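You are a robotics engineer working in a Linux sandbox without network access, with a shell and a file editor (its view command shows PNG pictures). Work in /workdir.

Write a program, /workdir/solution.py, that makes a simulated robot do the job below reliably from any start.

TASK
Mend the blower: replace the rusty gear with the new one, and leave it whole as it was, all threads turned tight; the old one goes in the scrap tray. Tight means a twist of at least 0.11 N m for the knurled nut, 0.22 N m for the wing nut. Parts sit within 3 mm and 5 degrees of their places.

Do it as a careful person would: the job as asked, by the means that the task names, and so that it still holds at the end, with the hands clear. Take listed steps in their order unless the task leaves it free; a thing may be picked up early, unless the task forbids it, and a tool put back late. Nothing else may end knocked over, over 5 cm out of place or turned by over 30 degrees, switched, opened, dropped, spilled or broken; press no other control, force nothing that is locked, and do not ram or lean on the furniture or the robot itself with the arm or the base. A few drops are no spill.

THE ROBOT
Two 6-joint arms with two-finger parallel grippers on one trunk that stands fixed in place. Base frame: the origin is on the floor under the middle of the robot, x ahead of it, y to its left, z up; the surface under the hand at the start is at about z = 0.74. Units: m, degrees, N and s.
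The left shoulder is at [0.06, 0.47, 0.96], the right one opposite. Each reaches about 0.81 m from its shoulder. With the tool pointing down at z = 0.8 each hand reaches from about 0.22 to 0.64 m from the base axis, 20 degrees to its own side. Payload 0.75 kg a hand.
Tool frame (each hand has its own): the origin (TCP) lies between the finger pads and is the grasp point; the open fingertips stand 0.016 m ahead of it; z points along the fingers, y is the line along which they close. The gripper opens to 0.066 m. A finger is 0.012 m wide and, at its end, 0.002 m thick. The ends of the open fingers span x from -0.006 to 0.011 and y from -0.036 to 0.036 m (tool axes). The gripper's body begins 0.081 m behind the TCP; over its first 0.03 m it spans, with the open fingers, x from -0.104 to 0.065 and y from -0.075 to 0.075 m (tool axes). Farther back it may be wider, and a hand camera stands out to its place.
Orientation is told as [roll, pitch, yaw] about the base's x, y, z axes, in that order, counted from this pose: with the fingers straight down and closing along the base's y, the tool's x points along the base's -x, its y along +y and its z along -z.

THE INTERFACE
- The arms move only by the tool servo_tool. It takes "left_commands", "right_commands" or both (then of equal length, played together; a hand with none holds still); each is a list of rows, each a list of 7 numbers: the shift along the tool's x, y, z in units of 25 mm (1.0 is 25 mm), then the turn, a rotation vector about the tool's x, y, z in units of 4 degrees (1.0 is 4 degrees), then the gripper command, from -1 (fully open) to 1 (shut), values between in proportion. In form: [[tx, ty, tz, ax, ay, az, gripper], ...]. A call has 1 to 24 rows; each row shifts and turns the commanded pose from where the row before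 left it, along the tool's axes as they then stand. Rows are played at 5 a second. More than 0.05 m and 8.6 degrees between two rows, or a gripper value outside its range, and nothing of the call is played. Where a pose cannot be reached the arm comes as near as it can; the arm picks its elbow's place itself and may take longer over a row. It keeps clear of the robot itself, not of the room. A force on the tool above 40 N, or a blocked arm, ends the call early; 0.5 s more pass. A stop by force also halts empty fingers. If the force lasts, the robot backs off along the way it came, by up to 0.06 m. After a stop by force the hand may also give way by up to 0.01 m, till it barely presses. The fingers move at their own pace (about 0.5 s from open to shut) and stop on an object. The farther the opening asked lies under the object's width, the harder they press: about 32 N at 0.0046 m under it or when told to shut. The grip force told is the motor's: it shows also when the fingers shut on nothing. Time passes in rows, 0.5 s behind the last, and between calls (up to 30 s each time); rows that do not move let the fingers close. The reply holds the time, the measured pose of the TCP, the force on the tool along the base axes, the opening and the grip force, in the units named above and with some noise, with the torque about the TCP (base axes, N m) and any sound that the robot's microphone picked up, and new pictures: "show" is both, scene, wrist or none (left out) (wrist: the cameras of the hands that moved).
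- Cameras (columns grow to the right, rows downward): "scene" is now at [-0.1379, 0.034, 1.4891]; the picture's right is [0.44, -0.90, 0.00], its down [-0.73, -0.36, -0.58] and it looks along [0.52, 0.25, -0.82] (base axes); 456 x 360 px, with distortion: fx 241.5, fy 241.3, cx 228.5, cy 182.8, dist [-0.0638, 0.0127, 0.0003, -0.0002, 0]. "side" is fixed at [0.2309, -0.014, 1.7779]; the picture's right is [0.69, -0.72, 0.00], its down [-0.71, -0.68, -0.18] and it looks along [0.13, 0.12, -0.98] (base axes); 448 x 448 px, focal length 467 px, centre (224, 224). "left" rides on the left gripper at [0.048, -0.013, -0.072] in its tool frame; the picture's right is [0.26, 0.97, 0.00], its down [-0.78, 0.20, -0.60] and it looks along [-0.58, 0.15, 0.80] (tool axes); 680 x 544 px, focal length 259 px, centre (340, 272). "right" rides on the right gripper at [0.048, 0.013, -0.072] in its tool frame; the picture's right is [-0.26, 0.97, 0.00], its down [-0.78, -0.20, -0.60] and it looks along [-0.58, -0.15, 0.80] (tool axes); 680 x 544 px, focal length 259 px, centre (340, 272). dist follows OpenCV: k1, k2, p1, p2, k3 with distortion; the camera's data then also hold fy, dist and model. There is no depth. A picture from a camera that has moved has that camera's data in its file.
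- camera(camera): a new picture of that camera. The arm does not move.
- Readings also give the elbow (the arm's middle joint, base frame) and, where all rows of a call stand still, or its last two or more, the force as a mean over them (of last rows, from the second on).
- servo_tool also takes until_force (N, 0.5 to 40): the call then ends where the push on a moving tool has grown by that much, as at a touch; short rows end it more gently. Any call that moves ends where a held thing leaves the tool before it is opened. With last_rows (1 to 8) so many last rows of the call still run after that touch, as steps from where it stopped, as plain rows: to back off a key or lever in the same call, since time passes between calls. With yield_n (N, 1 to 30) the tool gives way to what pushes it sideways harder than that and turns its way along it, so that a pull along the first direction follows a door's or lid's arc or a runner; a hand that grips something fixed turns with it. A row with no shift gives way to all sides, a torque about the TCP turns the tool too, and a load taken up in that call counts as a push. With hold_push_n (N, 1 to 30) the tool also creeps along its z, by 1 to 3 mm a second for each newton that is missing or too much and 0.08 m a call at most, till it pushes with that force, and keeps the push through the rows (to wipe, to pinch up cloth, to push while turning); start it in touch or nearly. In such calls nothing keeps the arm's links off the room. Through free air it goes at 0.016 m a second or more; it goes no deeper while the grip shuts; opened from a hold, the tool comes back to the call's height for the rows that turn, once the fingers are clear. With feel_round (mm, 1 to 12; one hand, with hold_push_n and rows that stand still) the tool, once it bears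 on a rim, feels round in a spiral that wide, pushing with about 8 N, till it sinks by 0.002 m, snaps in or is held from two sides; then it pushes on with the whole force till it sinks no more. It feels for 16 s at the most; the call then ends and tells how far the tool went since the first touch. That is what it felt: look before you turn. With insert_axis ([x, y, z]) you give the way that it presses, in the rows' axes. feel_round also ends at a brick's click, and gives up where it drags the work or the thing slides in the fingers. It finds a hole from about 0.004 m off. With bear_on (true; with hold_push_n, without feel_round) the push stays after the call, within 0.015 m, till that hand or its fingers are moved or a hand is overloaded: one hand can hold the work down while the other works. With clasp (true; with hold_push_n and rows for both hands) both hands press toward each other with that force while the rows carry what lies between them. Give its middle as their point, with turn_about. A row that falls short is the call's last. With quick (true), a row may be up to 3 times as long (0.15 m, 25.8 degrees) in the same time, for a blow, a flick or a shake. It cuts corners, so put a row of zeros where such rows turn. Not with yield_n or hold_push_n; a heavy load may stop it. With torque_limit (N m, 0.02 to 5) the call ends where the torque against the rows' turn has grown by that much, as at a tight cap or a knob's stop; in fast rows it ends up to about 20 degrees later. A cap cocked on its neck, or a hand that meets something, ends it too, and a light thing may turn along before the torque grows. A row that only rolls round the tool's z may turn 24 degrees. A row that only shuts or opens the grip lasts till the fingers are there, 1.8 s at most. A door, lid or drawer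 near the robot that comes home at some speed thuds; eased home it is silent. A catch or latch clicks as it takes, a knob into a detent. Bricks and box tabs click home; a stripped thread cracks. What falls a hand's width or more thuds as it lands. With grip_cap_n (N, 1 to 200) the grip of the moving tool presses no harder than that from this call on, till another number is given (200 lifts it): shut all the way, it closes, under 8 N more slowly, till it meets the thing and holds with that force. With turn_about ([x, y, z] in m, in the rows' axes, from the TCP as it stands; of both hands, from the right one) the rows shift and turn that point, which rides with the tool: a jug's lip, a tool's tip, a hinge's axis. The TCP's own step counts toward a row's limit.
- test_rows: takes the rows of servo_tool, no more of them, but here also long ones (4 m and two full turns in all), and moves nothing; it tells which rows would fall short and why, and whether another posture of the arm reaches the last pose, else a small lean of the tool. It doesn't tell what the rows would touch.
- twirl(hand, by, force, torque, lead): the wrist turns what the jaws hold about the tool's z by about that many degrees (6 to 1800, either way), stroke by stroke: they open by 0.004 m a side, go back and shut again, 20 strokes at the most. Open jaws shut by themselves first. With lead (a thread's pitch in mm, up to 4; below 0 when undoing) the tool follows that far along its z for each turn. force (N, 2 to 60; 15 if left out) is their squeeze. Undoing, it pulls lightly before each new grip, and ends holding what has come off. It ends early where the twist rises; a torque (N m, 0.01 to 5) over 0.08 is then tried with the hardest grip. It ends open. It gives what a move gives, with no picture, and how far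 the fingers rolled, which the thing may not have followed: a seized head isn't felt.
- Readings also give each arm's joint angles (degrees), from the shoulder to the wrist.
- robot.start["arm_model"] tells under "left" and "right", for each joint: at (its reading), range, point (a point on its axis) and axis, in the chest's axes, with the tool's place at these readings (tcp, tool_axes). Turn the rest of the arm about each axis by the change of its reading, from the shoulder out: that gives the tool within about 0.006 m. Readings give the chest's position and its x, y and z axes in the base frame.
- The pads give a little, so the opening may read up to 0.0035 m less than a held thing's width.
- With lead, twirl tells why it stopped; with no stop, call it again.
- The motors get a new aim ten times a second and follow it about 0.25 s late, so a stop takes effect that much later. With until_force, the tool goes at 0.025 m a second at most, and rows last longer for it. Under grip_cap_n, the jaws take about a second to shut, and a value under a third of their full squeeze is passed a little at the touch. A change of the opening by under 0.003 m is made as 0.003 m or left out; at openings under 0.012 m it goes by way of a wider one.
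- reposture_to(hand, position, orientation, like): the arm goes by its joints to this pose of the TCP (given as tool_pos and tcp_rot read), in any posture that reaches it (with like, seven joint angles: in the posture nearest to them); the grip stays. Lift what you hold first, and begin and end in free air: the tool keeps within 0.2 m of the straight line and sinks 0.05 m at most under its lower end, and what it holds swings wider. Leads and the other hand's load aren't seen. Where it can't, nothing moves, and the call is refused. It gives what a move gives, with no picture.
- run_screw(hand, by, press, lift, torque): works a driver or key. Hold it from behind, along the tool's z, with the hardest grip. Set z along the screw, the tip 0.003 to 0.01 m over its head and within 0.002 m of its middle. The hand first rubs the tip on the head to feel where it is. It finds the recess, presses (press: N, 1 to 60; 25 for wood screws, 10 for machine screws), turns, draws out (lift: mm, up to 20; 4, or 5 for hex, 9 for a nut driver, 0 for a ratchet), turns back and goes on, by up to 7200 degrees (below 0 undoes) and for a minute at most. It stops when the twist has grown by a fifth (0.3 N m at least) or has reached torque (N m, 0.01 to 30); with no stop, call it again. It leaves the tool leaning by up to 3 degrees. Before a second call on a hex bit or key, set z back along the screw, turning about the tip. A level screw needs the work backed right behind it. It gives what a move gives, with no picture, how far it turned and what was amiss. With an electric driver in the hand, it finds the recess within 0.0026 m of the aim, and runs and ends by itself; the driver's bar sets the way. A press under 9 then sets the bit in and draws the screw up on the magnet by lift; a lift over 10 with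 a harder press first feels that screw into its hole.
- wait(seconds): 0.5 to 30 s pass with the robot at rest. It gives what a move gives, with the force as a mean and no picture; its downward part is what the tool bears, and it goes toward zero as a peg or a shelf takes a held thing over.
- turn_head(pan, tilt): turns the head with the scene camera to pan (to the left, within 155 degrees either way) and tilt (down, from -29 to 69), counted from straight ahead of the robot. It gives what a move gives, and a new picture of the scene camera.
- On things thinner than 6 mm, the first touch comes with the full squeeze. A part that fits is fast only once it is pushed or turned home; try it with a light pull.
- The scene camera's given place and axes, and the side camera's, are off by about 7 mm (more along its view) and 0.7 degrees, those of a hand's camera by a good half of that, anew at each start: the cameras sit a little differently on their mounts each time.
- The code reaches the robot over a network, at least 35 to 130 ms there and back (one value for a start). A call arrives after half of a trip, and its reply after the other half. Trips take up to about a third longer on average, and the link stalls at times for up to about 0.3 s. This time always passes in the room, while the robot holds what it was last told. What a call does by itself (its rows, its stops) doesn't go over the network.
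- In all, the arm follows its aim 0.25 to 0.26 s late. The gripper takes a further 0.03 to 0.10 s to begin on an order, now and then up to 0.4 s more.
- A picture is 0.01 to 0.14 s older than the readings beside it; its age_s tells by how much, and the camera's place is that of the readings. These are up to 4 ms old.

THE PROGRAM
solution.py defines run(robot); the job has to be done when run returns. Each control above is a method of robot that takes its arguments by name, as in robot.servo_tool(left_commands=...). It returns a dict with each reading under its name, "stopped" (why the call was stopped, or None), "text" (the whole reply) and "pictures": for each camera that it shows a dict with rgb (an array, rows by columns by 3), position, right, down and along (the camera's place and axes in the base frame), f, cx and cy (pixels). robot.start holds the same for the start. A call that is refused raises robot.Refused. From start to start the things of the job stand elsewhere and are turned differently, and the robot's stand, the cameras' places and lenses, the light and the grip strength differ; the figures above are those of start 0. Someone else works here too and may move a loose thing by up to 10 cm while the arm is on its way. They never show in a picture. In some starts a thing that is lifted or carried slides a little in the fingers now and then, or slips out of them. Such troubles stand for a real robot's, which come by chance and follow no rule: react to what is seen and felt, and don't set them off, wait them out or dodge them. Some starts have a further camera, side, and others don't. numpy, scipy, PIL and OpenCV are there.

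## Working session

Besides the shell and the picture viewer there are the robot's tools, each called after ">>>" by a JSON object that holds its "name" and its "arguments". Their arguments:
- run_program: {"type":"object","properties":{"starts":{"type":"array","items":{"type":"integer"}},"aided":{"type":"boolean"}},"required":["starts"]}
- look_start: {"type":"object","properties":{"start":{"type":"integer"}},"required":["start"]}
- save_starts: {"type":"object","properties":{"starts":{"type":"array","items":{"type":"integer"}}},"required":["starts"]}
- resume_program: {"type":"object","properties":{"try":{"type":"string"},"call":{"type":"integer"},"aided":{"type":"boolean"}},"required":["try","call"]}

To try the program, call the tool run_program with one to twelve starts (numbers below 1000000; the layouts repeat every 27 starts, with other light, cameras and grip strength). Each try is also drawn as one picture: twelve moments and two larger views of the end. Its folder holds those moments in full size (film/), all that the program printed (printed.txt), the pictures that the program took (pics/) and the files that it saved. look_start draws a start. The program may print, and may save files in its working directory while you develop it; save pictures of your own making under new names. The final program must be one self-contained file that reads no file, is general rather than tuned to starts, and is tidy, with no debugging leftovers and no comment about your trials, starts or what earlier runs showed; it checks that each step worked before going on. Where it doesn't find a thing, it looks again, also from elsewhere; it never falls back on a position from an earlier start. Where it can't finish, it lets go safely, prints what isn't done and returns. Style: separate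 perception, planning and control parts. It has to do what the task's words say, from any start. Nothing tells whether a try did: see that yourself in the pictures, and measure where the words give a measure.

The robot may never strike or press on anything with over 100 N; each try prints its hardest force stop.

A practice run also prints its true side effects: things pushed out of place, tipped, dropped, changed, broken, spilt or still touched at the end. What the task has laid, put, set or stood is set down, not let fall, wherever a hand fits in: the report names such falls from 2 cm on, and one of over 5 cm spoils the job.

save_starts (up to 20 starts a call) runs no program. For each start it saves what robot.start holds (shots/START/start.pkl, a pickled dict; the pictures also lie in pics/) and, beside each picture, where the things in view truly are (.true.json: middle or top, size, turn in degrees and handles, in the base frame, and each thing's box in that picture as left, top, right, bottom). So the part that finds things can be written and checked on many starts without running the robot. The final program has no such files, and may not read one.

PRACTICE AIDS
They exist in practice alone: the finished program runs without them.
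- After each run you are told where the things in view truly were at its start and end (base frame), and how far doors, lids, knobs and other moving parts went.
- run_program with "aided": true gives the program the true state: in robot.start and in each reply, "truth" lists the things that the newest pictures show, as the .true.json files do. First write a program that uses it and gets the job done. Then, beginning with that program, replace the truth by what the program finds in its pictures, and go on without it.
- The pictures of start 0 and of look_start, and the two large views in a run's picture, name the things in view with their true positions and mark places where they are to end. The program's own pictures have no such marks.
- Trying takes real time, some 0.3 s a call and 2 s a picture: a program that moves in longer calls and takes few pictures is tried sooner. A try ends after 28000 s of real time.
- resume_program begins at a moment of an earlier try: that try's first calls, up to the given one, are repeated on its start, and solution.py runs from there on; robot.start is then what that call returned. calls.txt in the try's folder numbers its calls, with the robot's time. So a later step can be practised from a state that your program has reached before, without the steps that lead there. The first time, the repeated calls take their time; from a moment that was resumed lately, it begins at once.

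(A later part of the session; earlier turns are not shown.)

```bash
cd /workdir; ls; wc -l src/*; cat /tmp/a.py; cat src/40_plan.py
```

```text
dev
old
out
pics
runs
shots
solution.py
src
start0
tools
   108 src/00_head.py
   131 src/10_shape.py
   133 src/15_parts.py
   262 src/20_percept.py
   159 src/30_kin.py
   338 src/35_world.py
   217 src/40_plan.py
   218 src/50_control.py
   465 src/55_skills.py
   151 src/57_nuts.py
   101 src/60_job.py
  2283 total
from offl import *
import glob
for d in sorted(glob.glob('runs/064*'))+sorted(glob.glob('runs/054*')):
  for s in ('s07','s15'):
    if not os.path.exists(f'{d}/{s}.state'): continue
    try: f=fitter(f'{d}/{s}.state')
    except KeyError: continue
    A=f.arm=f.arms[0]; g=f.parts['rusty']; g.place=inverse(tool_at((0,0,38),0)); g.holder=A; g.mounted=False; A.load=g
    fr=choose_parking(A,f.arms[1],g,f.table,f.obstacles(whole=True))
    print(d,s,f.housing[:2,3].round(),fr is not None and (fr[:2,3].round(),[int(a.chain.distance(fr[:3,3])) for a in f.arms],int(norm(fr[:2,3]-f.housing[:2,3]))))


# ======================================================================================
# Planning
# ======================================================================================

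SWIVEL_LIMIT = 170.0
UPRIGHT_REACH, FAR_REACH, DECK_EDGE = 595.0, 650.0, 200.0
SEARCH_OFFSETS = np.vstack([(0, 0), ring(0.6, 4), ring(1.0, 4, start=45)])


def choose_arm(arms, housing, part):
    """The arm that does a part: the one nearest to the blower, unless the part's seat is too far for it."""
    main = min(arms, key=lambda arm: arm.chain.distance(housing[:3, 3]))
    if part.seat is None and part.place is None:
        return main
    point = part.place[:3, 3] if part.seat is None else apply(housing, part.seat[:3, 3])
    return min(arms, key=lambda arm: max(arm.chain.distance(point), UPRIGHT_REACH) - 10 * (arm is main))


def lies_in_tray(part, tray):
    return bool((np.abs(apply(inverse(tray.place), part.place[:3, 3])[:2]) < (45, 25)).all())


def obstacle_points(calibration, parts, table, but=None, whole=False):
    """Points on all that stands on the table, but for one part; if whole, also on the blower as it will be."""
    bodies = [(HOUSING, calibration.housing)] + [(part.shape, part.frame(calibration)) for part in parts
                                                 if part is not but and part.place is not None and not part.holder]
    bodies += [(part.shape, calibration.housing @ part.seat) for part in parts if whole and part.seat is not None]
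    return np.vstack([apply(frame, np.vstack([shape.points[::3], shape.corners[::3]])) for shape, frame in bodies]
                     + [table.leaflet_points()])


def off_pads(points):
    """How far points (in the tool's frame) lie outside the fingers' outline, as seen along the jaws; below 0 inside."""
    x, back = points[:, 0], FINGERTIP - points[:, 2]
    return np.max([-2 - 0.35 * back - x, x - 7.9 - 0.21 * back, -back, back - 51], axis=0)


def finger_room(points, inner, outer):
    """The least distance of points (in the tool's frame) from the fingers, as these go from one opening to another."""
    y, back = np.abs(points[:, 1]), FINGERTIP - points[:, 2]
    return float(np.max([off_pads(points), inner / 2 - y, y - outer / 2 - 1.9 - 0.42 * back], axis=0).min(initial=100))


def clearance(tool, gap, obstacles):
    """The least distance between the gripper and the obstacle points, but for those on the tool's axis or at its tips."""
    boxes = np.array([[(-30, gap / 2 + 5, -81), (24, gap / 2 + 28, -35)],
                      [(24, 0, -110), (75, 40, -58)], [(-104, 0, -250), (65, 75, -81)]])
    points = apply(inverse(tool), obstacles)
    points = points[(points[:, 2] < 10) & (np.abs(np.linalg.norm(points[:, :2], axis=1) - 100) < 86)]
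    points[:, 1] = np.abs(points[:, 1])
    outside = np.maximum(np.maximum(boxes[:, 0] - points[:, None], points[:, None] - boxes[:, 1]), 0)
    return float(np.linalg.norm(outside, axis=2).min(initial=finger_room(points, gap, gap)))


def merit(arm, tool, gap, obstacles):
    """How well a pose suits an arm: room round the gripper, little rolling, and level jaws where it must lean."""
    swivel, leaning = arm.chain.swivel(tool), arm.chain.reachable(tool)
    slant = math.degrees(math.asin(abs(leaning[2, 1])))
    return min(clearance(leaning, gap, obstacles), 20) - 0.015 * abs(swivel - arm.swivel) - slant \
        - 100 * (abs(swivel) > SWIVEL_LIMIT - 6)


def grip_pose(part, frame, heading):
    """The tool's pose for gripping a part that lies at this pose; flat sides set the heading up to a half turn."""
    if part.period >= 180:
        heading += wrap(yaw_of(frame) - heading, 180)
    return tool_at(apply(frame, (0, 0, part.grip.z)), heading)


def choose_grip(arm, part, obstacles):
    """The heading to grip a part with, such that it can also be put on its seat."""
    frame, seat = part.frame(arm.calibration), arm.calibration.housing @ part.seat

    def worth(angle):
        value = merit(arm, grip_pose(part, frame, yaw_of(frame) + angle), part.grip.gap, obstacles)
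        if part.period == 360:
            at_seat = arm.chain.swivel(grip_pose(part, seat, yaw_of(seat) + angle))
            value -= 100 * (abs(at_seat) > SWIVEL_LIMIT - 6)
        return value

    return yaw_of(frame) + max(range(0, 360, 180 if part.period >= 180 else 15), key=worth)


def choose_yaw(arm, part, frame, obstacles):
    """Of the poses that equal this one for the held part, the one that suits the arm best."""
    frames = [frame @ upright(0, 0, 0, yaw) for yaw in range(0, 360, part.period or 15)]
    return max(frames, key=lambda option: merit(arm, option @ inverse(part.place), part.grip.gap, obstacles))


def ground_room(tool, gap, floor):
    """How far the fingertips stay above the floor (a height for each point), and the rest of the gripper beyond a margin."""
    corners = [(-2, gap / 2 + 2, FINGERTIP), (7.9, gap / 2 + 2, FINGERTIP), (-104, 75, -81), (65, 75, -81), (75, 40, -58)]
    points = apply(tool, np.vstack([corners, np.multiply(corners, (1, -1, 1))]))
    return float((points[:, 2] - floor(points) - np.tile([0, 0, 10, 10, 6], 2)).min())


def stance(part, place):
    """The tool's pose over the origin at which a part, held at this place, stands as upright as the gripper can lean."""
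    top = TOOL_DOWN @ place[:3, 2]
    for lean in np.linspace(min(tilt_of(TOOL_DOWN @ place[:3, :3]), 48), 0, 13):
        tool = part.resting(turn(unit(np.cross(top, UP)) * lean) @ TOOL_DOWN @ place[:3, :3]) @ inverse(place)
        if abs(tool[2, 1]) < 0.42 and ground_room(tool, FULL_OPENING, lambda _: 0.0) > -3:
            break
    return tool


def holds_of(part):
    """A tipped part's holds in the base frame, each with what speaks against it; the last ones just span it."""
    for spin in range(0, 360, part.period if part.period > 90 else 15):
        frame = part.place @ upright(0, 0, 0, spin)
        for point, line, width in part.holds:
            if abs((line := frame[:3, :3] @ line)[2]) < 0.6:
                yield Hold(apply(frame, point), line, width), 50 * abs(line[2]) + 0.3 * norm(point - part.middle)
    corners, middle = apply(part.place, part.shape.corners), apply(part.place, part.middle)
    for line in at_height(ring(1, 18)[:9], 0):
        along = (corners - middle) @ line
        point = np.r_[(middle + line * (along.min() + along.max()) / 2)[:2], corners[:, 2].min() + 4]
        if np.ptp(along) < FULL_OPENING - 8:
            yield Hold(point, line, np.ptp(along)), 70


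# The tool's pose for taking a tipped part, the point of the part that it pinches, and the opening to come with.
Pinch = namedtuple('Pinch', 'tool point gap')


def approaches(part, tried):
    """The ways to come at a tipped part with level jaws, cheapest first: cost, the tool's pose and the hold."""
    options = []
    for (hold, cost), half_turn, lean in product(holds_of(part), (-90, 90), range(-45, 46, 9)):
        heading = math.degrees(math.atan2(hold.line[1], hold.line[0])) + half_turn
        axes = tool_at((0, 0, 0), heading)[:3, :3] @ turn((0, lean, 0))
        tool = pose(hold.point - axes @ (3, 0, FINGERTIP - 5), axes)
        place = inverse(tool) @ part.place
        cost += max(tilt_of(stance(part, place) @ place) - 12, 0) + 0.2 * abs(lean)
        options.append((cost + 20 * sum(norm(difference(tool, other)) < 20 for other in tried), tool, hold))
    return sorted(options, key=lambda option: option[0])


def choose_pinch(arm, part, obstacles, tried):
    """The way to take a tipped part from which it is best stood up, unlike the tool's poses tried before; None if there is none."""
    own = apply(part.place, np.vstack([part.shape.points, part.shape.corners])[::2])
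    near = np.vstack([own, obstacles[np.linalg.norm(obstacles[:, :2] - own[:, :2].mean(axis=0), axis=1) < part.radius + 70]])
    passed = np.vstack([near - UP * height for height in (0, 4, 8, 13, 19, 26, 35, 45)])
    around = np.vstack([obstacles[::2] - UP * height for height in (0, 30, 60)])
    floor, least, best = partial(ground, housing=arm.calibration.housing), math.inf, None
    for cost, first, hold in approaches(part, tried):
        if cost >= least or (cost := cost + arm.chain.strain(first)) >= least:
            continue
        ends = hold.point + np.outer((-0.5, 0.5), hold.line) * hold.width
        for aside, deeper, gap in product((0, -3, 3), (0, 3, 8), (min(hold.width + 16, FULL_OPENING), FULL_OPENING)):
            tool = first @ pose((aside, 0, deeper))
            tool = raised(tool, max(1 - ground_room(tool, gap, floor), 0))
            bite = -off_pads(apply(inverse(tool), ends)).max()
            if bite < -0.5:
                continue
            beside = apply(inverse(tool), near)
            beside = beside[np.abs(beside[:, 1]) > hold.width / 2 + 1.5]
            room = min(finger_room(beside, 0, gap), finger_room(apply(inverse(tool), passed), gap, gap))
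            total = cost + 5 * max(4 - room, 0) + 3 * max(6 - bite, 0) + gap / 20
            if room > 0.5 and total < least and clearance(tool, gap, around) > 0.5:
                least, best = total, Pinch(tool, apply(inverse(part.place), hold.point), gap)
    return best


def spare_room(table, room, part, middles, yaws):
    """The gap that would be left round a part with its middle at each of these places on the table."""
    length, radius = np.ptp(part.shape.corners[:, :2], axis=0) / 2
    spine = np.linspace(radius - length, length - radius, 2 + int(max(length - radius, 0) / 7))
    along = np.stack([np.cos(np.radians(yaws)), np.sin(np.radians(yaws))], axis=-1)
    return room[table.cells(middles[:, None, :2] + spine[:, None] * along[:, None])].min(axis=1) - radius


def choose_parking(arm, taker, part, table, obstacles):
    """A pose on the bare table for the held part, if possible one from where the taker (an arm) can pick it up."""
    room, tool = table.room(obstacles), stance(part, part.place)
    spots = table.points[(room.ravel() > 20) & (table.points[:, 0] > DECK_EDGE + 40)]
    seat = apply(arm.calibration.housing, part.seat[:3, 3])
    cost = np.linalg.norm(spots[:, :2] - seat[:2], axis=1) / 100 + np.maximum(DECK_EDGE + 110 - spots[:, 0], 0) / 10
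    for chain in (arm.chain, taker.chain):
        distance = chain.distance(spots)
        cost += np.maximum(np.abs(distance - 390) - 70, 0) / 80 + np.maximum(distance - 580, 0) / 8
    options = []
    for swivel in range(-150, 151, 30):
        headings = arm.chain.bearing(spots) + swivel
        spare = spare_room(table, room, part, spots, headings + yaw_of(tool @ part.place))
        slant = np.maximum(arm.chain.distance(spots) - 580, 0) * abs(math.sin(math.radians(swivel)))
        total = cost + np.maximum(45 - spare, 0) / 5 + abs(swivel - arm.swivel) / 200 + slant / 10 + 0.5 * (abs(swivel) > 120)
        fits = (spare > 12) & (arm.chain.distance(spots) < 615)
        options += zip(total[fits], spots[fits], headings[fits])
    for _, spot, heading in sorted(options, key=lambda option: option[0])[:1500]:
        there = upright(*spot, heading) @ tool
        if tilt_of(tool) > 170 or arm.chain.strain(there) < 4:
            if clearance(arm.chain.reachable(there), FULL_OPENING if part.tipped else part.grip.gap, obstacles) > 15:
                return there @ part.place
    return None


def lookouts(chain):
    """Poses from which a hand camera sees the arm's side of the table."""
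    side = np.sign(chain.shoulder[1])
    return [tool_at((x, side * y, 1050), side * heading)
            for x, y, heading in ((300, 420, 0), (300, 200, -10), (400, 400, -80), (400, 300, 80), (450, 560, -60))]


def vantage(chain, point, height, swivel=0.0):
    """A pose at that height from which the hand camera sees a point, as near over it as the arm easily gets."""
    bearing, distance = chain.bearing(point), np.clip(chain.distance(point) - 20, 240, 560 - 0.3 * height)
    position = chain.shoulder[:2] + distance * np.array([math.cos(math.radians(bearing)), math.sin(math.radians(bearing))])
    return tool_at((*position, TABLE_TOP + height), bearing + swivel)


def shows_well(tool, point):
    """Whether a point lies in the hand camera's picture and not behind a finger."""
    x, y, z = apply(inverse(tool), point)
    return -0.45 * z < x < 0.45 * z and (abs(y) < 0.2 * z or x > 0.05 * z)
```

```bash
cd /workdir; cat src/60_job.py; cat dev/h.py; cat dev/full.py; cat tools/mk.sh
```

```text
# ======================================================================================
# The job
# ======================================================================================

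class Job:
    """The steps in their order. Each one starts from whatever state an earlier attempt has left."""

    ATTEMPTS = 8

    def __init__(self, robot):
        self.robot, self.fitter = robot, NutFitter(robot)
        self.parts = parts = self.fitter.parts
        stack = [parts[key] for key in ('knurl', 'crank', 'inner', 'outer', 'bridge', 'wheel')]
        self.steps = [('find the blower', self.fitter.survey)]
        self.steps += [(f'take off the {part.name}', partial(self.strip, part)) for part in stack + [parts['rusty']]]
        self.steps += [(f'put on the {part.name}', partial(self.fasten if part.tight else self.build, part))
                       for part in [parts['new']] + stack[::-1]]
        self.steps += [('put the rusty gear in the scrap tray', self.scrap), ('clear the hands', self.fitter.go_home)]

    def arm_for(self, part):
        return choose_arm(self.fitter.arms, self.fitter.housing, part)

    def strip(self, part):
        fitter, tray = self.fitter, self.parts['tray']
        if not part.mounted:
            return
        fitter.use(self.arm_for(part))
        if part.tight:
            fitter.unscrew(part)
        else:
            fitter.take_off(part)
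        fitter.park(self.arm_for(tray) if part is self.parts['rusty'] else None)

    def seated(self, part):
        """Whether a part was last seen well within the distance and the angle allowed from its seat."""
        miss = difference(part.place, part.seat)
        return part.mounted and norm(miss[:3]) < 2.6 and (part.period < 360 or abs(miss[5]) < 3.5)

    def build(self, part):
        fitter, arm = self.fitter, self.arm_for(part)
        if part.mounted and not self.seated(part):
            fitter.use(arm)
            fitter.take_off(part)
            fitter.park()
        if not part.mounted:
            fitting_turn = fitter.square_turn(arm) if part is self.parts['crank'] else 0.0
            fitter.fetch(part, arm)
            fitter.put_on(part, fitting_turn)
        if not self.seated(part):
            raise Trouble(f'the {part.name} is not on its seat')

    def fasten(self, nut):
        fitter, arm = self.fitter, self.arm_for(nut)
        if not nut.mounted:
            fitter.fetch(nut, arm)
            fitter.start_nut(nut)
        fitter.use(arm)
        fitter.screw_down(nut)

    def scrap(self):
        fitter, gear, tray = self.fitter, self.parts['rusty'], self.parts['tray']
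        fitter.locate(tray, self.arm_for(tray))
        if not lies_in_tray(gear, tray):
            fitter.fetch(gear, fitter.arm, 24)
            if not fitter.find(tray):
                raise Trouble('the scrap tray is gone')
            fitter.set_down(choose_yaw(fitter.arm, gear, raised(tray.place, TRAY_FLOOR), fitter.obstacles()))
        if not (fitter.look_closely(tray, 14) and lies_in_tray(gear, tray) and fitter.look().sight_loose(gear)):
            raise Trouble('the rusty gear is not in the scrap tray')

    def attempt(self, step):
        """Tries a step until it works. False if it does not."""
        for attempt in range(self.ATTEMPTS):
            try:
                if attempt:
                    self.fitter.recover()
                step()
                return True
            except (Trouble, self.robot.Refused, np.linalg.LinAlgError) as trouble:
                print(f'Trouble: {trouble}.')
        return False

    def give_up(self):
        """Sets down what the hand holds and withdraws it."""
        self.fitter.fallen = None
        if self.fitter.arm:
            self.attempt(self.fitter.recover)
            self.attempt(self.fitter.go_home)

    def run(self):
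        while self.steps and self.attempt(self.steps[0][1]):
            print(f'Done: {self.steps.pop(0)[0]}.')
        if self.steps:
            self.give_up()
            print('Not done: ' + '; '.join(name for name, _ in self.steps) + '.')


def run(robot):
    Job(robot).run()


# ---- development harness ----
import pickle, time, os, traceback
np.set_printoptions(precision=2, suppress=True, linewidth=200)
import builtins
TRACE = open('trace.txt', 'w'); PLAYS = []
def print(*a, **k):
    builtins.print(*a, file=TRACE, flush=True)
    if a and str(a[0]).startswith(('Trouble', 'Not done', 'Traceback', 'RESULT')): builtins.print(*a)
LOG, DEV = [], dict(calls=0, f=None, quiet=False, truth=None)
class Proxy:
    def __init__(s, robot): s._r = robot; s.start = robot.start; s.Refused = robot.Refused; s.last = robot.start
    def __getattr__(s, name):
        def call(**kw):
            DEV['calls'] += 1
            r = getattr(s._r, name)(**kw); s.last = r if 'time_s' in r else s.last
            if r.get('truth') is not None and name == 'camera': DEV['truth'] = r['truth']
            if name == 'servo_tool':
                ex = [l for l in r['text'].split('\n') if not l.startswith(('left_', 'right_', 'chest', 'head', 'time', 'ok')) and l.strip()]
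                ex = [l for l in ex if not l.startswith(('left joints', 'right joints', 'stops so far', 'stopped in'))]
                if r['stopped'] or ex: print('   [%d]' % DEV['calls'], (r['stopped'] or '')[:110], ex)
            return r
        return call
def hframe(f, T): return difference(inverse(f.arm.calibration.housing) @ T, np.eye(4))
def where(f):
    A = f.arm
    return 'tool %s sw %.0f lean %.1f op %.1f push %.1f Tz %.2f' % (hframe(f, A.tool)[:3].round(1), A.swivel, 180 - tilt_of(A.tool), A.opening, A.push, A.torque[2])
def truth(name):
    t = DEV['truth']; t = t if isinstance(t, list) else (t or {}).get('things', [])
    return [(x.get('centre'), x.get('yaw'), x.get('tilt'), x.get('foot_top_z')) for x in t if x['name'] == name]
def wrap_method(cls, name, after=None, before=None):
    old = getattr(cls, name)
    def new(self, *a, **k):
        if before: before(self, *a, **k)
        t = time.process_time(); r = old(self, *a, **k)
        if after: after(self, r, time.process_time() - t, *a, **k)
        return r
    setattr(cls, name, new)
def log_view(v):
    c = v.calibration
    ok, jpg = cv2.imencode('.png', v.picture.rgb.astype(np.uint8))
    v.index = len(LOG)
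    LOG.append(dict(call=DEV['calls'], png=jpg, lens=(v.picture.focal, v.picture.centre), side=v.arm.side, housing=v.housing, tool=v.tool, base=v.base, opening=v.opening, truth=DEV['truth'],
                    parts={k: v.carrier(p) @ p.place for k, p in DEV['f'].parts.items() if p.place is not None}, tipped=[k for k, p in DEV['f'].parts.items() if p.tipped], held=[k for k, p in DEV['f'].parts.items() if p.holder]))
def relog(v):
    e = LOG[v.index]; e.update(housing=v.housing, tool=v.tool, base=v.base, parts={k: v.carrier(p) @ p.place for k, p in DEV['f'].parts.items() if p.place is not None})
wrap_method(View, '__init__', lambda v, r, t, *a: log_view(v))
def a_fit_housing(v, fit, t, doubt):
    d = difference(fit.pose, v.housing); R = v.housing[:3, :3].T
    print('   #%d housing doubt %g sup %.2f len %d' % (v.index, doubt, fit.support, fit.length), (R @ d[:3]).round(1), (R @ d[3:]).round(1), 'cpu %.1f' % t)
wrap_method(View, 'fit_housing', a_fit_housing)
wrap_method(View, 'sight_housing', lambda v, r, t: relog(v))
def a_fit_part(v, fit, t, part, guess, prior): DEV.setdefault('fits', []).append(fit)
wrap_method(View, 'fit_part', a_fit_part)
def b_sight(v, part, *a, **k): DEV['fits'] = []; DEV['was'] = v.carrier(part) @ part.place
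def a_sight(v, r, t, part, *a, **k):
    relog(v); fit = max(DEV['fits'], key=lambda fit: fit.length * fit.support)
    d = difference(fit.pose, DEV['was']); R = fit.pose[:3, :3].T; h = inverse(v.housing) @ fit.pose
    print('   #%d %s%s%s sup %.2f len %d col %.2f d' % (v.index, part.name, ' (held)' if part.holder else '', '' if r else ' REJECTED', fit.support, fit.length, v.match(part, [fit.pose], np.zeros((1, 3)))[0]), (R @ d[:3]).round(1), (R @ d[3:]).round(1), 'at', h[:3, 3].round(1), 'yaw %.1f tilt %.1f' % (yaw_of(h), tilt_of(h)))
wrap_method(View, 'best_fit', a_sight, b_sight)
wrap_method(View, 'search', lambda v, r, t, part, *a: (relog(v), print('   #%d search' % v.index, part.name, r, '%.2f' % DEV['score'], part.place[:2, 3] if r else '', 'cpu %.1f' % t)))
_best_match = best_match
def best_match(*a, **k):
    r = _best_match(*a, **k); DEV['score'] = r[0]; return r
def a_move(name):
    def after(A, r, t, target, *a, **k):
        n = DEV['calls'] - DEV['c0'][name]
        if A.calibration is not None and not DEV['quiet']: print('    %s %s n=%d miss' % (name, r, n), A.miss(target)[[0, 1, 2, 5]].round(1), where(DEV['f']))
    def before(A, *a, **k): DEV.setdefault('c0', {})[name] = DEV['calls']
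    wrap_method(Arm, name, after, before)
for n in ('lower', 'settle'): a_move(n)
wrap_method(Arm, 'lift', lambda A, r, t, *a, **k: print('    lift', r, where(DEV['f'])))
def announce(cls, name):
    wrap_method(cls, name, before=lambda f, *a, **k: print(' %s' % name, *[getattr(x, 'name', getattr(x, 'side', x)) for x in a if not isinstance(x, np.ndarray)], '[call %d t %.0f]' % (DEV['calls'], f.robot.last['time_s'])))
for n in ('calibrate', 'find', 'grasp', 'park', 'put_on', 'pass_gate', 'recover', 'find_fallen', 'pinch', 'set_down'): announce(Fitter, n)
for n in ('start_nut', 'screw_down', 'unscrew', 'tighten'): announce(NutFitter, n)
wrap_method(NutFitter, 'turn_nut', lambda f, r, t, nut, *a, **k: print('  unwound %.0f' % nut.unwound, where(f), 'z %.1f' % hframe(f, f.frame(nut))[2]))
wrap_method(Arm, 'grip', lambda A, r, t, gap: gap == 0 and print('    grip %.1f sq %.1f' % (A.opening, A.squeeze)))
def near_truth(part, frame):
    c = apply(frame, part.middle); t = sorted(truth('wing nut' if 'wing' in part.name else part.name), key=lambda x: norm(np.array(x[0]) * 1000 - c))
    return 'true: off %s tilt %s' % ((np.array(t[0][0]) * 1000 - c).round(), t[0][2]) if t else 'no truth'
def a_rfit(R, r, t, frame): DEV['rfits'].append(r)
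wrap_method(Recogniser, 'fit', a_rfit)
def a_rec(R, r, t, point):
    for v, _ in R.views: relog(v)
    if not DEV['rfits']: return print('   recognise: nothing')
    s, frame, good = max(DEV['rfits'], key=lambda fit: fit[0])
    print('   #%d recognise' % R.views[1][0].index, R.part.name, r, 'score %.1f tilt %.0f at' % (s, tilt_of(frame)), apply(frame, R.part.middle).round(), near_truth(R.part, frame), 'cpu %.0f' % t)
wrap_method(Recogniser, 'recognise', a_rec, lambda R, point: DEV.update(rfits=[]))
_choose_pinch = choose_pinch
def choose_pinch(arm, part, obstacles, tried):
    p = _choose_pinch(arm, part, obstacles, tried)
    if p:
        place = inverse(p.tool) @ part.place; T = stance(part, place)
        print('   plan point', p.point.round(), 'gap %d lean %d put %d resid %d q' % (p.gap, 180 - tilt_of(p.tool), 180 - tilt_of(T), tilt_of(T @ place)), arm.joints_for(p.tool).round())
    return p
wrap_method(Fitter, 'let_go', before=lambda f, on_pins=False: f.held.tipped and print('   letting go tilt %.0f' % tilt_of(f.frame(f.held)), where(f), near_truth(f.held, f.frame(f.held))))
def flush():
    pickle.dump(LOG, open('log.pkl', 'wb')); pickle.dump(PLAYS, open('plays.pkl', 'wb'))
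def save(f, name):
    d = dict(calls=DEV['calls'], model=f.robot.start['arm_model'], chest=f.robot.start['chest position'], housing=f.housing, arm=f.arm and f.arm.side, table=(f.table.bare, f.table.leaflet),
             arms={A.side: dict(aim=A.aim, known=A.aim_known, gap=A.gap, senses=A.senses, cal=A.calibration and {k: v for k, v in A.calibration.__dict__.items() if k != 'chain'}) for A in f.arms},
             parts={k: (p.place, p.mounted, p.holder and p.holder.side) for k, p in f.parts.items()}, unwound={k: p.unwound for k, p in f.parts.items()}, tipped={k: (p.tipped, p.width) for k, p in f.parts.items()}, left=DEV.get('job') and len(DEV['job'].steps), fallen=[k for k, p in f.parts.items() if p is f.fallen], extra={k: v for k, v in f.__dict__.items() if isinstance(v, (int, float))})
    pickle.dump(d, open(name + '.state', 'wb')); print('SAVED', name, 'call', DEV['calls'], 't', f.robot.last['time_s'])
def make(robot, state=None):
    R = Proxy(robot)
    if state:
        d = pickle.load(open(state, 'rb')); R.start = dict(R.start); R.start['arm_model'] = d['model']; R.start['chest position'] = d['chest']; DEV['calls'] = d['calls']
    job = DEV['job'] = Job(R); DEV['f'] = f = job.fitter
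    if state:
        arms = {A.side: A for A in f.arms}; f.housing, f.arm = d['housing'], arms.get(d['arm']); f.table.bare, f.table.leaflet = d['table']; f.__dict__.update(d['extra'])
        for s, a in d['arms'].items():
            A = arms[s]; A.aim, A.gap, A.senses, A.aim_known = a['aim'], a['gap'], a['senses'], a.get('known', True)
            if a['cal']: A.calibration = Calibration(A.chain, np.eye(4), np.eye(4)); A.calibration.__dict__.update(a['cal'])
        for k, (place, mounted, holder) in d['parts'].items():
            k = k.split()[0]; p = f.parts[k]; p.unwound = d.get('unwound', {}).get(k, 0); p.place, p.mounted, p.holder = place, mounted, arms.get(holder)
            p.tipped, p.width = d.get('tipped', {}).get(k, (False, p.grip.width if p.grip else 0))
            if holder: arms[holder].load = p
        if d.get('left'): job.steps = job.steps[-d['left']:]
        for k in d.get('fallen', []): f.fallen = f.parts[k]
    return f
def guarded(body):
    def run(robot):
        try: body(robot)
        except Exception: print(traceback.format_exc()); save(DEV['f'], 'fail')
        flush()
    return run
def trace_steps():
    def before(A, aims, **k): DEV['j0'] = A.joints.copy(); DEV['a0'] = A.aim.copy(); DEV['t0'] = A.tool
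    def after(A, r, t, aims, **k):
        print('      n%d daim' % len(aims), (aims[-1] - DEV['a0']).round(2), 'dq', (A.joints - DEV['j0']).round(2), 'lead', (A.aim - A.joints).round(2), 'push %.1f' % A.push)
    wrap_method(Arm, 'play', after, before)
_attempt = Job.attempt
def attempt(job, step):
    if job.steps and step is job.steps[0][1]: save(job.fitter, 's%02d' % (17 - len(job.steps)))
    return _attempt(job, step)
Job.attempt = attempt
def b_recover(f): DEV['n'] = DEV.get('n', 0) + 1; save(f, 't%02d' % DEV['n']); flush()
wrap_method(Fitter, 'recover', before=b_recover)
wrap_method(Fitter, 'survey', lambda f, r, t: print(' survey', f.housing[:2, 3], '%.0f' % yaw_of(f.housing), {k: p.place is not None and p.place[:2, 3] for k, p in f.parts.items() if not p.mounted}, 'cpu %.1f' % t))
def b_play(A, aims, **k): DEV['p0'] = (A.aim.copy(), A.joints.copy())
def a_play(A, r, t, aims, **k):
    PLAYS.append(dict(call=DEV['calls'], side=A.side, aim0=DEV['p0'][0], q0=DEV['p0'][1], aims=np.array(aims), q=A.joints.copy(), force=A.force, torque=A.torque, ok=r, opt=k, load=A.load and A.load.name,
                      by=[fr.name for fr in traceback.extract_stack(limit=7) if fr.name != 'new']))
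wrap_method(Arm, 'play', a_play, b_play)
@guarded
def run(robot):
    f = make(robot); job = DEV['job']
    job.run()
#!/bin/bash
cd /workdir; cat src/*.py "$@" > solution.py; python -c "import ast;ast.parse(open('solution.py').read())"; wc -l solution.py
```

```bash
cd /workdir; cat src/55_skills.py
```

```text
class Fitter:
    """Finds, picks, sets down and mounts parts, with one arm at a time."""

    def __init__(self, robot):
        self.robot, self.parts, self.table = robot, job_parts(), TableMap()
        self.arms = [Arm(robot, side) for side in ('left', 'right')]
        self.arm, self.housing, self.fallen, self.pinches_tried = None, None, None, []

    @property
    def held(self):
        return self.arm.load

    def frame(self, part):
        return part.frame(self.arm.calibration)

    def obstacles(self, but=None, whole=False):
        return obstacle_points(self.arm.calibration, self.parts.values(), self.table, but, whole)

    def look(self):
        picture = Picture(self.robot.camera(camera=self.arm.side)['pictures'][self.arm.side])
        return View(self.arm, picture, list(self.parts.values()))

    def watch(self):
        """A view of the blower, from which the hand's place beside it has been learnt."""
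        for _ in range(2):
            if (view := self.look()).sight_housing():
                self.housing = self.arm.calibration.housing
                return view
        raise Trouble('the blower is not where it was')

    def survey(self):
        """Clears the head camera's view and looks with it for the blower, the new gear and the tray."""
        for arm in self.arms:
            arm.reposture(arm.home)
        blower = [(HOUSING, np.eye(4))] + [(part.shape, part.place) for part in self.parts.values() if part.mounted]
        for pan, tilt in ((5, 55), (35, 55), (-30, 55), (5, 40)):
            picture = Picture(self.robot.turn_head(pan=pan, tilt=tilt)['pictures']['scene'])
            if self.housing is None:
                self.housing = spot(picture, blower, 360, 8)
            missing = [part for part in self.parts.values() if part.place is None]
            for part in missing if self.housing is not None else []:
                part.place = spot(picture, [(part.shape, np.eye(4))], part.period, 6,
                                  [(shape, self.housing @ place) for shape, place in blower])
            if self.housing is not None and all(part.place is not None for part in missing):
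                break
        if self.housing is None:
            raise Trouble('the blower was not found')

    def use(self, arm):
        """Lets this arm take over; the other one goes home."""
        if arm is not self.arm:
            if self.arm:
                self.go_home()
            self.arm = arm
        if arm.calibration is None:
            self.calibrate()

    def go_home(self):
        if self.arm.calibration:
            self.carry(self.arm.home)
        self.arm.reposture(self.arm.home)

    def calibrate(self):
        """Learns the working arm's errors from its fingers and the blower, and maps its side of the table."""
        arm = self.arm
        arm.grip(FULL_OPENING)
        picture = Picture(self.robot.camera(camera=arm.side)['pictures'][arm.side])
        arm.calibration = Calibration(arm.chain, inverse(arm.told) @ picture.told, self.housing)
        views = [View(arm, picture, list(self.parts.values()))]
        fingers_seen, sightings = views[0].sight_fingers(), 0
        for height, swivel in ((300, 0), (250, 55), (230, -45), (215, 10), (280, -80), (260, 90), (240, -15)):
            arm.travel(vantage(arm.chain, arm.calibration.housing[:3, 3], height if sightings else 300, swivel))
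            views.append(self.look())
            fingers_seen = fingers_seen or views[-1].sight_fingers()
            sightings += views[-1].sight_housing()
            if sightings == 4:
                break
        if sightings < 3 or not fingers_seen:
            arm.calibration = None
            raise Trouble(f'the {arm.side} hand camera could not make out the blower and the fingers')
        self.housing = arm.calibration.housing
        for view in views:
            self.table.update(view)

    def cruise(self):
        """The height at which the hand and its load clear everything on the table."""
        corners = apply(self.held.place, self.held.shape.corners) if self.held else np.zeros((1, 3))
        hang = (np.linalg.norm(corners, axis=1) if self.held and self.held.tipped else corners[:, 2]).max()
        return TABLE_TOP + (HANDLE_TOP if self.parts['crank'].mounted else POST_TOP) + 25 + max(hang, FINGERTIP)

    def go_up(self):
        """Rises into free air."""
        arm = self.arm
        if arm.tool[2, 3] < self.cruise() - 8:
            arm.rise(self.cruise() - arm.tool[2, 3], 20)
        if not arm.aim_known:
            arm.reposture(arm.told)

    def carry(self, target):
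        """Goes up, across and down to the target."""
        arm, cruise = self.arm, self.cruise()
        if norm(arm.miss(target)[:2]) > 30 or norm(arm.miss(target)[3:]) > 20:
            self.go_up()
            if target[2, 3] < cruise - 4:
                arm.travel(raised(target, cruise - target[2, 3]))
        arm.travel(target, 20)
        self.check_hold()

    def check_hold(self):
        """Notices that the held part has left the fingers, or that they have come to hold it by a thinner place."""
        arm, part = self.arm, self.held
        if not part or arm.opening > max(part.width - 5, 2):
            return
        arm.grip(0)
        x, y, z = apply(inverse(arm.calibration.housing) @ arm.tool, (0, 0, FINGERTIP))
        if arm.opening > 2 and (math.hypot(x, y) > 130 or z > POST_TOP + 5):
            part.width, part.tipped = arm.opening, True
            raise Trouble(f'the {part.name} has slid in the fingers')
        frame, self.fallen = self.frame(part), part
        self.release(upright(*frame[:2, 3], TABLE_TOP, yaw_of(frame)))
        raise Trouble(f'the {part.name} slipped out of the fingers')

    def hover(self, point, heights, swivels):
        """A view of a point from the best of these heights over the table and swivels."""
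        arm, obstacles = self.arm, self.obstacles()
        self.carry(max((vantage(arm.chain, point, height, swivel) for height in heights for swivel in swivels),
                       key=lambda tool: merit(arm, tool, FULL_OPENING, obstacles) + 30 * shows_well(tool, point) - tool[2, 3] / 12))
        return self.look()

    def look_closely(self, part, reach):
        """Hovers over a loose part's place; true if it is seen there. A tipped one is looked at from two sides."""
        if not part.tipped:
            heights = (130, 170, 215) if part.grip else (190, 215)
            return self.hover(part.place[:3, 3], heights, range(-150, 151, 30)).sight_loose(part, reach)
        point = apply(part.place, part.middle)
        point[2] = ground(point, self.housing)
        views = [self.hover(point, (135, 175, 215), swivels) for swivels in ((-50, -80, -110), (50, 80, 110))]
        return Recogniser(views, part).recognise(point)

    def find(self, part):
        """Looks for a loose part where it was last seen, from higher up, and then all over this arm's side."""
        chain, last, misses = self.arm.chain, part.place, []

        def allowed(points):
            fresh = np.all([np.linalg.norm(points[:, :2] - miss, axis=1) > 25 for miss in misses], axis=0)
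            by_blower = np.linalg.norm(points[:, :2] - self.housing[:2, 3], axis=1) < 150
            return fresh & (by_blower | self.table.surrounds(points, part.radius + 35))

        self.arm.grip(0 if self.held else FULL_OPENING)
        if last is not None and not part.tipped and self.look_closely(part, 24):
            return True
        near = [vantage(chain, last[:3, 3], 240, swivel) for swivel in (-70, 70, 0)] if last is not None else []
        for index, tool in enumerate(near + lookouts(chain)):
            self.carry(tool)
            self.table.update(view := self.look())
            centre, reach = (last[:3, 3], 130 + 80 * part.tipped) if index < len(near) else (apply(tool, (-40, 0, 0)), 280)
            for _ in range(2):
                if not view.search(part, centre, reach, allowed):
                    break
                misses.append(apply(part.place, part.middle)[:2])
                if self.look_closely(part, 30):
                    return True
            part.place = last
        return False

    def locate(self, part, arm):
        """Finds a loose part, and ends with an arm that reaches it: the given one, if that does."""
        def order():
            point = (self.housing if part.place is None else part.place)[:3, 3]
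            return sorted(self.arms, key=lambda other: max(other.chain.distance(point), FAR_REACH) - (other is arm))

        for seeker in order():
            self.use(seeker)
            if self.find(part):
                break
        else:
            part.tipped = bool(part.holds)
            raise Trouble(f'the {part.name} was not found')
        if order()[0] is not self.arm:
            self.use(order()[0])
            if not self.find(part):
                raise Trouble(f'the {part.name} was not found again')

    def sight(self, part):
        """Looks at a part that is about to be gripped, or has just been let go."""
        if part.tipped:
            found = self.look().sight(part, 2, 2.5, (5, 5, 5))
        elif not part.mounted:
            found = self.look().sight_loose(part, 8)
        elif part is self.parts['crank']:
            view, part.place = self.watch(), upright(*part.place[:3, 3], yaw_of(part.place))
            found = any(view.sight(part, (0.8, 0.8, 1.5), 3, turns=list(product([0], tilts, range(-swing, swing + 1, 3))))
                        for tilts, swing in (((0, 3, 6), 12), ([0], 180)))
        else:
            found = self.watch().sight(part, (0.5, 0.5, 2), 2) or part is self.parts['rusty']
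        if not found:
            raise Trouble(f'the {part.name} is not where it was')

    def close_in(self, part, target, gap, height):
        """Brings the open fingers down round a part from that height, looking at it on the way; target gives their pose."""
        arm = self.arm
        arm.grip(gap)
        self.carry(raised(target(), height))
        self.sight(part)
        arm.lower(raised(target(), 4))
        self.sight(part)
        arm.lower(target())
        arm.settle(target(), 0.8, 1.3)
        if norm(arm.miss(target())[:3]) > 3:
            raise Trouble(f'the hand did not get down to the {part.name}')

    def grasp(self, part):
        """Takes an upright part by its usual grip."""
        heading = choose_grip(self.arm, part, self.obstacles(part))
        self.close_in(part, lambda: self.arm.chain.reachable(grip_pose(part, self.frame(part), heading)), part.grip.gap, 35)
        self.close_on(part)
        self.take(part)

    def pinch(self, part):
        """Takes a tipped part by whichever of its holds serves best."""
        pinch = choose_pinch(self.arm, part, self.obstacles(part), self.pinches_tried)
        if pinch is None:
            raise Trouble(f'the {part.name} lies where the fingers cannot take it')
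        self.pinches_tried.append(pinch.tool)
        planned = apply(part.place, pinch.point)
        height = apply(part.place, part.shape.corners)[:, 2].max() - planned[2] + 25
        self.close_in(part, lambda: pose(apply(part.place, pinch.point) - planned) @ pinch.tool, pinch.gap, height)
        self.arm.grip(0)
        if self.arm.opening < 2:
            raise Trouble(f'the fingers missed the {part.name}')
        self.take(part, pinch.point)

    def close_on(self, part):
        self.arm.grip(0)
        if abs(self.arm.opening - part.grip.width) > 2.5:
            part.tipped = not part.mounted
            raise Trouble(f'the fingers did not close on the {part.name} as they should')

    def take(self, part, point=None):
        """Notes that the fingers hold a part, with this point of it (else that of its usual grip) midway between them."""
        place = inverse(self.arm.tool) @ self.frame(part)
        place[1, 3] -= apply(place, (0, 0, part.grip.z - 12) if point is None else point)[1]
        part.place, part.width, part.holder, part.mounted, self.arm.load = place, self.arm.opening, self.arm, False, part

    def release(self, place, mounted=False):
        self.held.place, self.held.mounted, self.held.holder, self.arm.load = place, mounted, None, None

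    def release_on_pins(self):
        """Notes that the held part stays on its pins, at the height and turn that it has now."""
        place = inverse(self.arm.calibration.housing) @ self.frame(self.held)
        self.release(upright(*self.held.seat[:2, 3], place[2, 3], yaw_of(place)), True)

    def sight_held(self, view):
        self.check_hold()
        if not view.sight_held(self.held) and not self.look().sight_held(self.held):
            raise Trouble(f'the {self.held.name} cannot be made out in the fingers')

    def stand_up(self, part, arm):
        """Finds a loose part. While it lies tipped, it is picked up and set down as upright as the hand can lean."""
        for _ in range(5):
            self.locate(part, arm)
            if not part.tipped:
                return
            self.pinch(part)
            self.arm.rise(15, 5)
            self.park(arm)
        raise Trouble(f'the {part.name} cannot be stood up')

    def fetch(self, part, arm, slant=4.0):
        """Gets a loose part into this arm's fingers, with no more slant, if need be by setting it down nearer first."""
        for _ in range(3):
            self.stand_up(part, arm)
            self.grasp(part)
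            self.arm.rise(15, 5)
            self.sight_held(self.look())
            if self.arm is arm and tilt_of(TOOL_DOWN @ part.place[:3, :3]) < slant:
                return
            self.park(arm)
        raise Trouble(f'the {part.name} does not sit straight in the fingers')

    def pull_off(self):
        """Lifts the held part off its pins. False if it sticks."""
        arm, part = self.arm, self.held
        free = TABLE_TOP + part.gates[0] + 6
        if not arm.lift(5, 16):
            return False
        arm.rise(max(free + 10 - self.frame(part)[2, 3], 0), 5)
        self.check_hold()
        return arm.lift(free - self.frame(part)[2, 3], 16)

    def take_off(self, part):
        self.grasp(part)
        if not self.pull_off():
            raise Trouble(f'the {part.name} does not come off')

    def let_go(self, on_pins=False):
        """Opens the fingers round the held part where it stands, and lifts them clear."""
        arm, part = self.arm, self.held
        arm.ease()
        if on_pins:
            self.release_on_pins()
        else:
            self.release(upright(*self.frame(part)[:3, 3], yaw_of(self.frame(part))))
        arm.grip(FULL_OPENING if part.tipped else part.grip.gap)
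        arm.rise(35)

    def set_down(self, frame):
        """Stands the held part at a pose, feeling for the ground."""
        arm, part = self.arm, self.held
        margin = 35 if part.tipped else 20
        self.carry(raised(frame @ inverse(part.place), margin))
        self.look().sight_held(part)
        self.check_hold()
        lowest, floor = (apply(at, part.shape.corners)[:, 2].min() for at in (self.frame(part), frame))
        target = raised(arm.tool, floor - lowest)
        if arm.lower(target, margin - 6) or arm.miss(target)[2] < -12 and not part.tipped:
            part.tipped = True
            raise Trouble(f'the {part.name} did not come to stand')
        self.check_hold()
        part.tipped |= tilt_of(self.frame(part)) > 12
        self.let_go()
        if not part.tipped:
            self.look().sight_loose(part)

    def park(self, taker=None):
        """Puts the held part on a bare spot of the table, from where the taker (an arm) can pick it up."""
        arm, part = self.arm, self.held
        self.go_up()
        self.check_hold()
        if not self.look().sight_held(part) or tilt_of(TOOL_DOWN @ part.place[:3, :3]) > 30:
            part.tipped = True
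        for _ in range(4):
            frame = choose_parking(arm, taker or arm, part, self.table, self.obstacles(whole=True))
            if frame is None:
                break
            above = frame @ inverse(part.place)
            self.carry(raised(above, self.cruise() - above[2, 3]))
            self.table.update(self.look())
            room = self.table.room(self.obstacles())
            if spare_room(self.table, room, part, apply(frame, [part.middle]), np.array([yaw_of(frame)]))[0] > 5:
                return self.set_down(frame)
        raise Trouble(f'there is no room on the table for the {part.name}')

    def over_seat(self, goal, height):
        """The tool's pose with the held part over its goal (in the housing's frame), at a height above the table."""
        return self.arm.calibration.housing @ raised(goal, height - goal[2, 3]) @ inverse(self.held.place)

    def straighten(self, goal, height):
        """Leans the tool so that a part that has swung in the fingers stands upright again."""
        if tilt_of(TOOL_DOWN @ self.held.place[:3, :3]) > 9:
            raise Trouble(f'the {self.held.name} has swung round in the fingers')
        if tilt_of(self.frame(self.held)) > 2.5:
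            self.arm.travel(self.over_seat(goal, height), 5)

    def line_up(self, goal, height):
        """Brings the held part over its pins, checked by a picture taken there."""
        self.straighten(goal, max(self.height(self.held), height + 3))
        self.arm.lower(self.over_seat(goal, height))
        for _ in range(3):
            self.sight_held(self.watch())
            miss = self.arm.miss(self.over_seat(goal, height))
            if norm(miss[:2]) < 0.5 and abs(miss[5]) * self.held.radius < 35:
                break
            self.arm.settle(self.over_seat(goal, height), 0.35, 4)

    def come_over(self, goal):
        """Carries the held part to above its pins, upright."""
        for height in (22, 10):
            self.carry(self.over_seat(goal, self.held.gates[0] + height))
            self.sight_held(self.watch())

    def height(self, part, x=0.0):
        """How high above the table a part's foot is, at a place along it."""
        return apply(self.frame(part), (x, 0, 0))[2] - self.arm.calibration.housing[2, 3]

    def past(self, gate):
        """Whether the held part has gone well over the pins that end at this height."""
        pins = [POST_X] if gate > STUD_TOP else STUD_XS
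        holes = np.subtract(pins, BRIDGE_X) if self.held is self.parts['bridge'] else [0]
        return max(self.height(self.held, x) for x in holes) < gate - 2.5

    def pass_gate(self, goal, gate):
        """Lowers the held part past the top of a pin. Where it bears on that, it is lifted and tried again beside
        it; a part that goes on a single pin feels round first."""
        arm, part = self.arm, self.held
        for offset in SEARCH_OFFSETS:
            aside = pose((*offset, 0)) @ goal
            self.line_up(aside, gate + 3.5)
            passed = arm.lower(self.over_seat(aside, gate - 5), 0, 4, 2)
            if not passed and part is not self.parts['bridge']:
                arm.feel_round()
            self.sight_held(self.watch())
            if self.past(gate):
                return self.straighten(goal, self.height(part))
            arm.lift(gate + 5 - self.height(part), 16)
        raise Trouble(f'the {part.name} does not go onto its pins')

    def put_on(self, part, fitting_turn=0.0):
        """Lowers the held part over its pins onto its seat. It goes on turned by the fitting turn, and is turned back."""
        arm, housing, seat = self.arm, self.arm.calibration.housing, part.seat[2, 3]
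        final = inverse(housing) @ choose_yaw(arm, part, housing @ part.seat, self.obstacles())
        goal = final @ upright(0, 0, 0, fitting_turn)
        self.come_over(goal)
        for gate in part.gates[len(part.gates) > 1:]:
            self.pass_gate(goal, gate)
        if self.height(part) > seat + 16:
            arm.travel(self.over_seat(goal, seat + 12), 5)
        arm.lower(self.over_seat(goal, seat), 5)
        if abs(fitting_turn) > 1:
            arm.spin(arm.swivel - fitting_turn, 4)
        self.sight_held(self.watch())
        if self.height(part) > seat + 2.5:
            raise Trouble(f'the {part.name} does not go down onto its seat')
        self.let_go(True)
        self.sight(part)

    def square_turn(self, arm):
        """Looks closely at the mounted wheel, and gives the angle at which its square stands."""
        self.use(arm)
        wheel = self.parts['wheel']
        point = apply(self.frame(wheel), (0, 0, wheel.grip.z + 45))
        arm.grip(FULL_OPENING)
        self.carry(tool_at(point, arm.chain.bearing(point) + np.clip(arm.swivel, -150, 150)))
        self.sight(wheel)
        return wrap(yaw_of(wheel.place), 90)

    def recover(self):
        """Leaves the hand empty and in free air, and finds a part that has fallen."""
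        arm = self.arm
        if arm is None or arm.calibration is None:
            return
        try:
            self.check_hold()
        except Trouble as trouble:
            print(f'Trouble: {trouble}.')
        if part := self.held:
            place = inverse(arm.calibration.housing) @ self.frame(part)
            on_pins = norm((place - part.seat)[:2, 3]) < 8 and place[2, 3] < part.gates[0] + 2
            if on_pins and (part.tight and self.past(part.gates[0]) or not self.pull_off()):
                self.let_go(True)
            else:
                self.park()
        arm.grip(max(arm.gap, arm.opening + 12 * (arm.gap == 0)))
        self.go_up()
        if self.fallen:
            self.find_fallen(self.fallen)
            self.fallen = None

    def find_fallen(self, part):
        """Looks for a part that has slipped out of the fingers, first on its pins; anywhere else it is stood up."""
        last, seat = part.place, apply(self.arm.calibration.housing, part.seat[:3, 3])
        if norm(last[:2, 3] - seat[:2]) < 30:
            self.arm.grip(FULL_OPENING)
            self.carry(tool_at((*seat[:2], self.cruise()), self.arm.chain.bearing(seat)))
            view, yaw = self.watch(), yaw_of(last) - yaw_of(self.arm.calibration.housing)
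            part.place = upright(*part.seat[:2, 3], part.seat[2, 3] + 7 * bool(part.tight), yaw)
            part.mounted, part.tipped = True, False
            turns = [(0, 0, angle) for angle in range(-90, 90, 5)] if part.period >= 180 else [(0, 0, 0)]
            if view.sight(part, (0.5, 0.5, 2), 3, (0, 0, 6), turns):
                return
            part.place, part.mounted = last, False
        part.tipped = True
        self.stand_up(part, self.arm)
```

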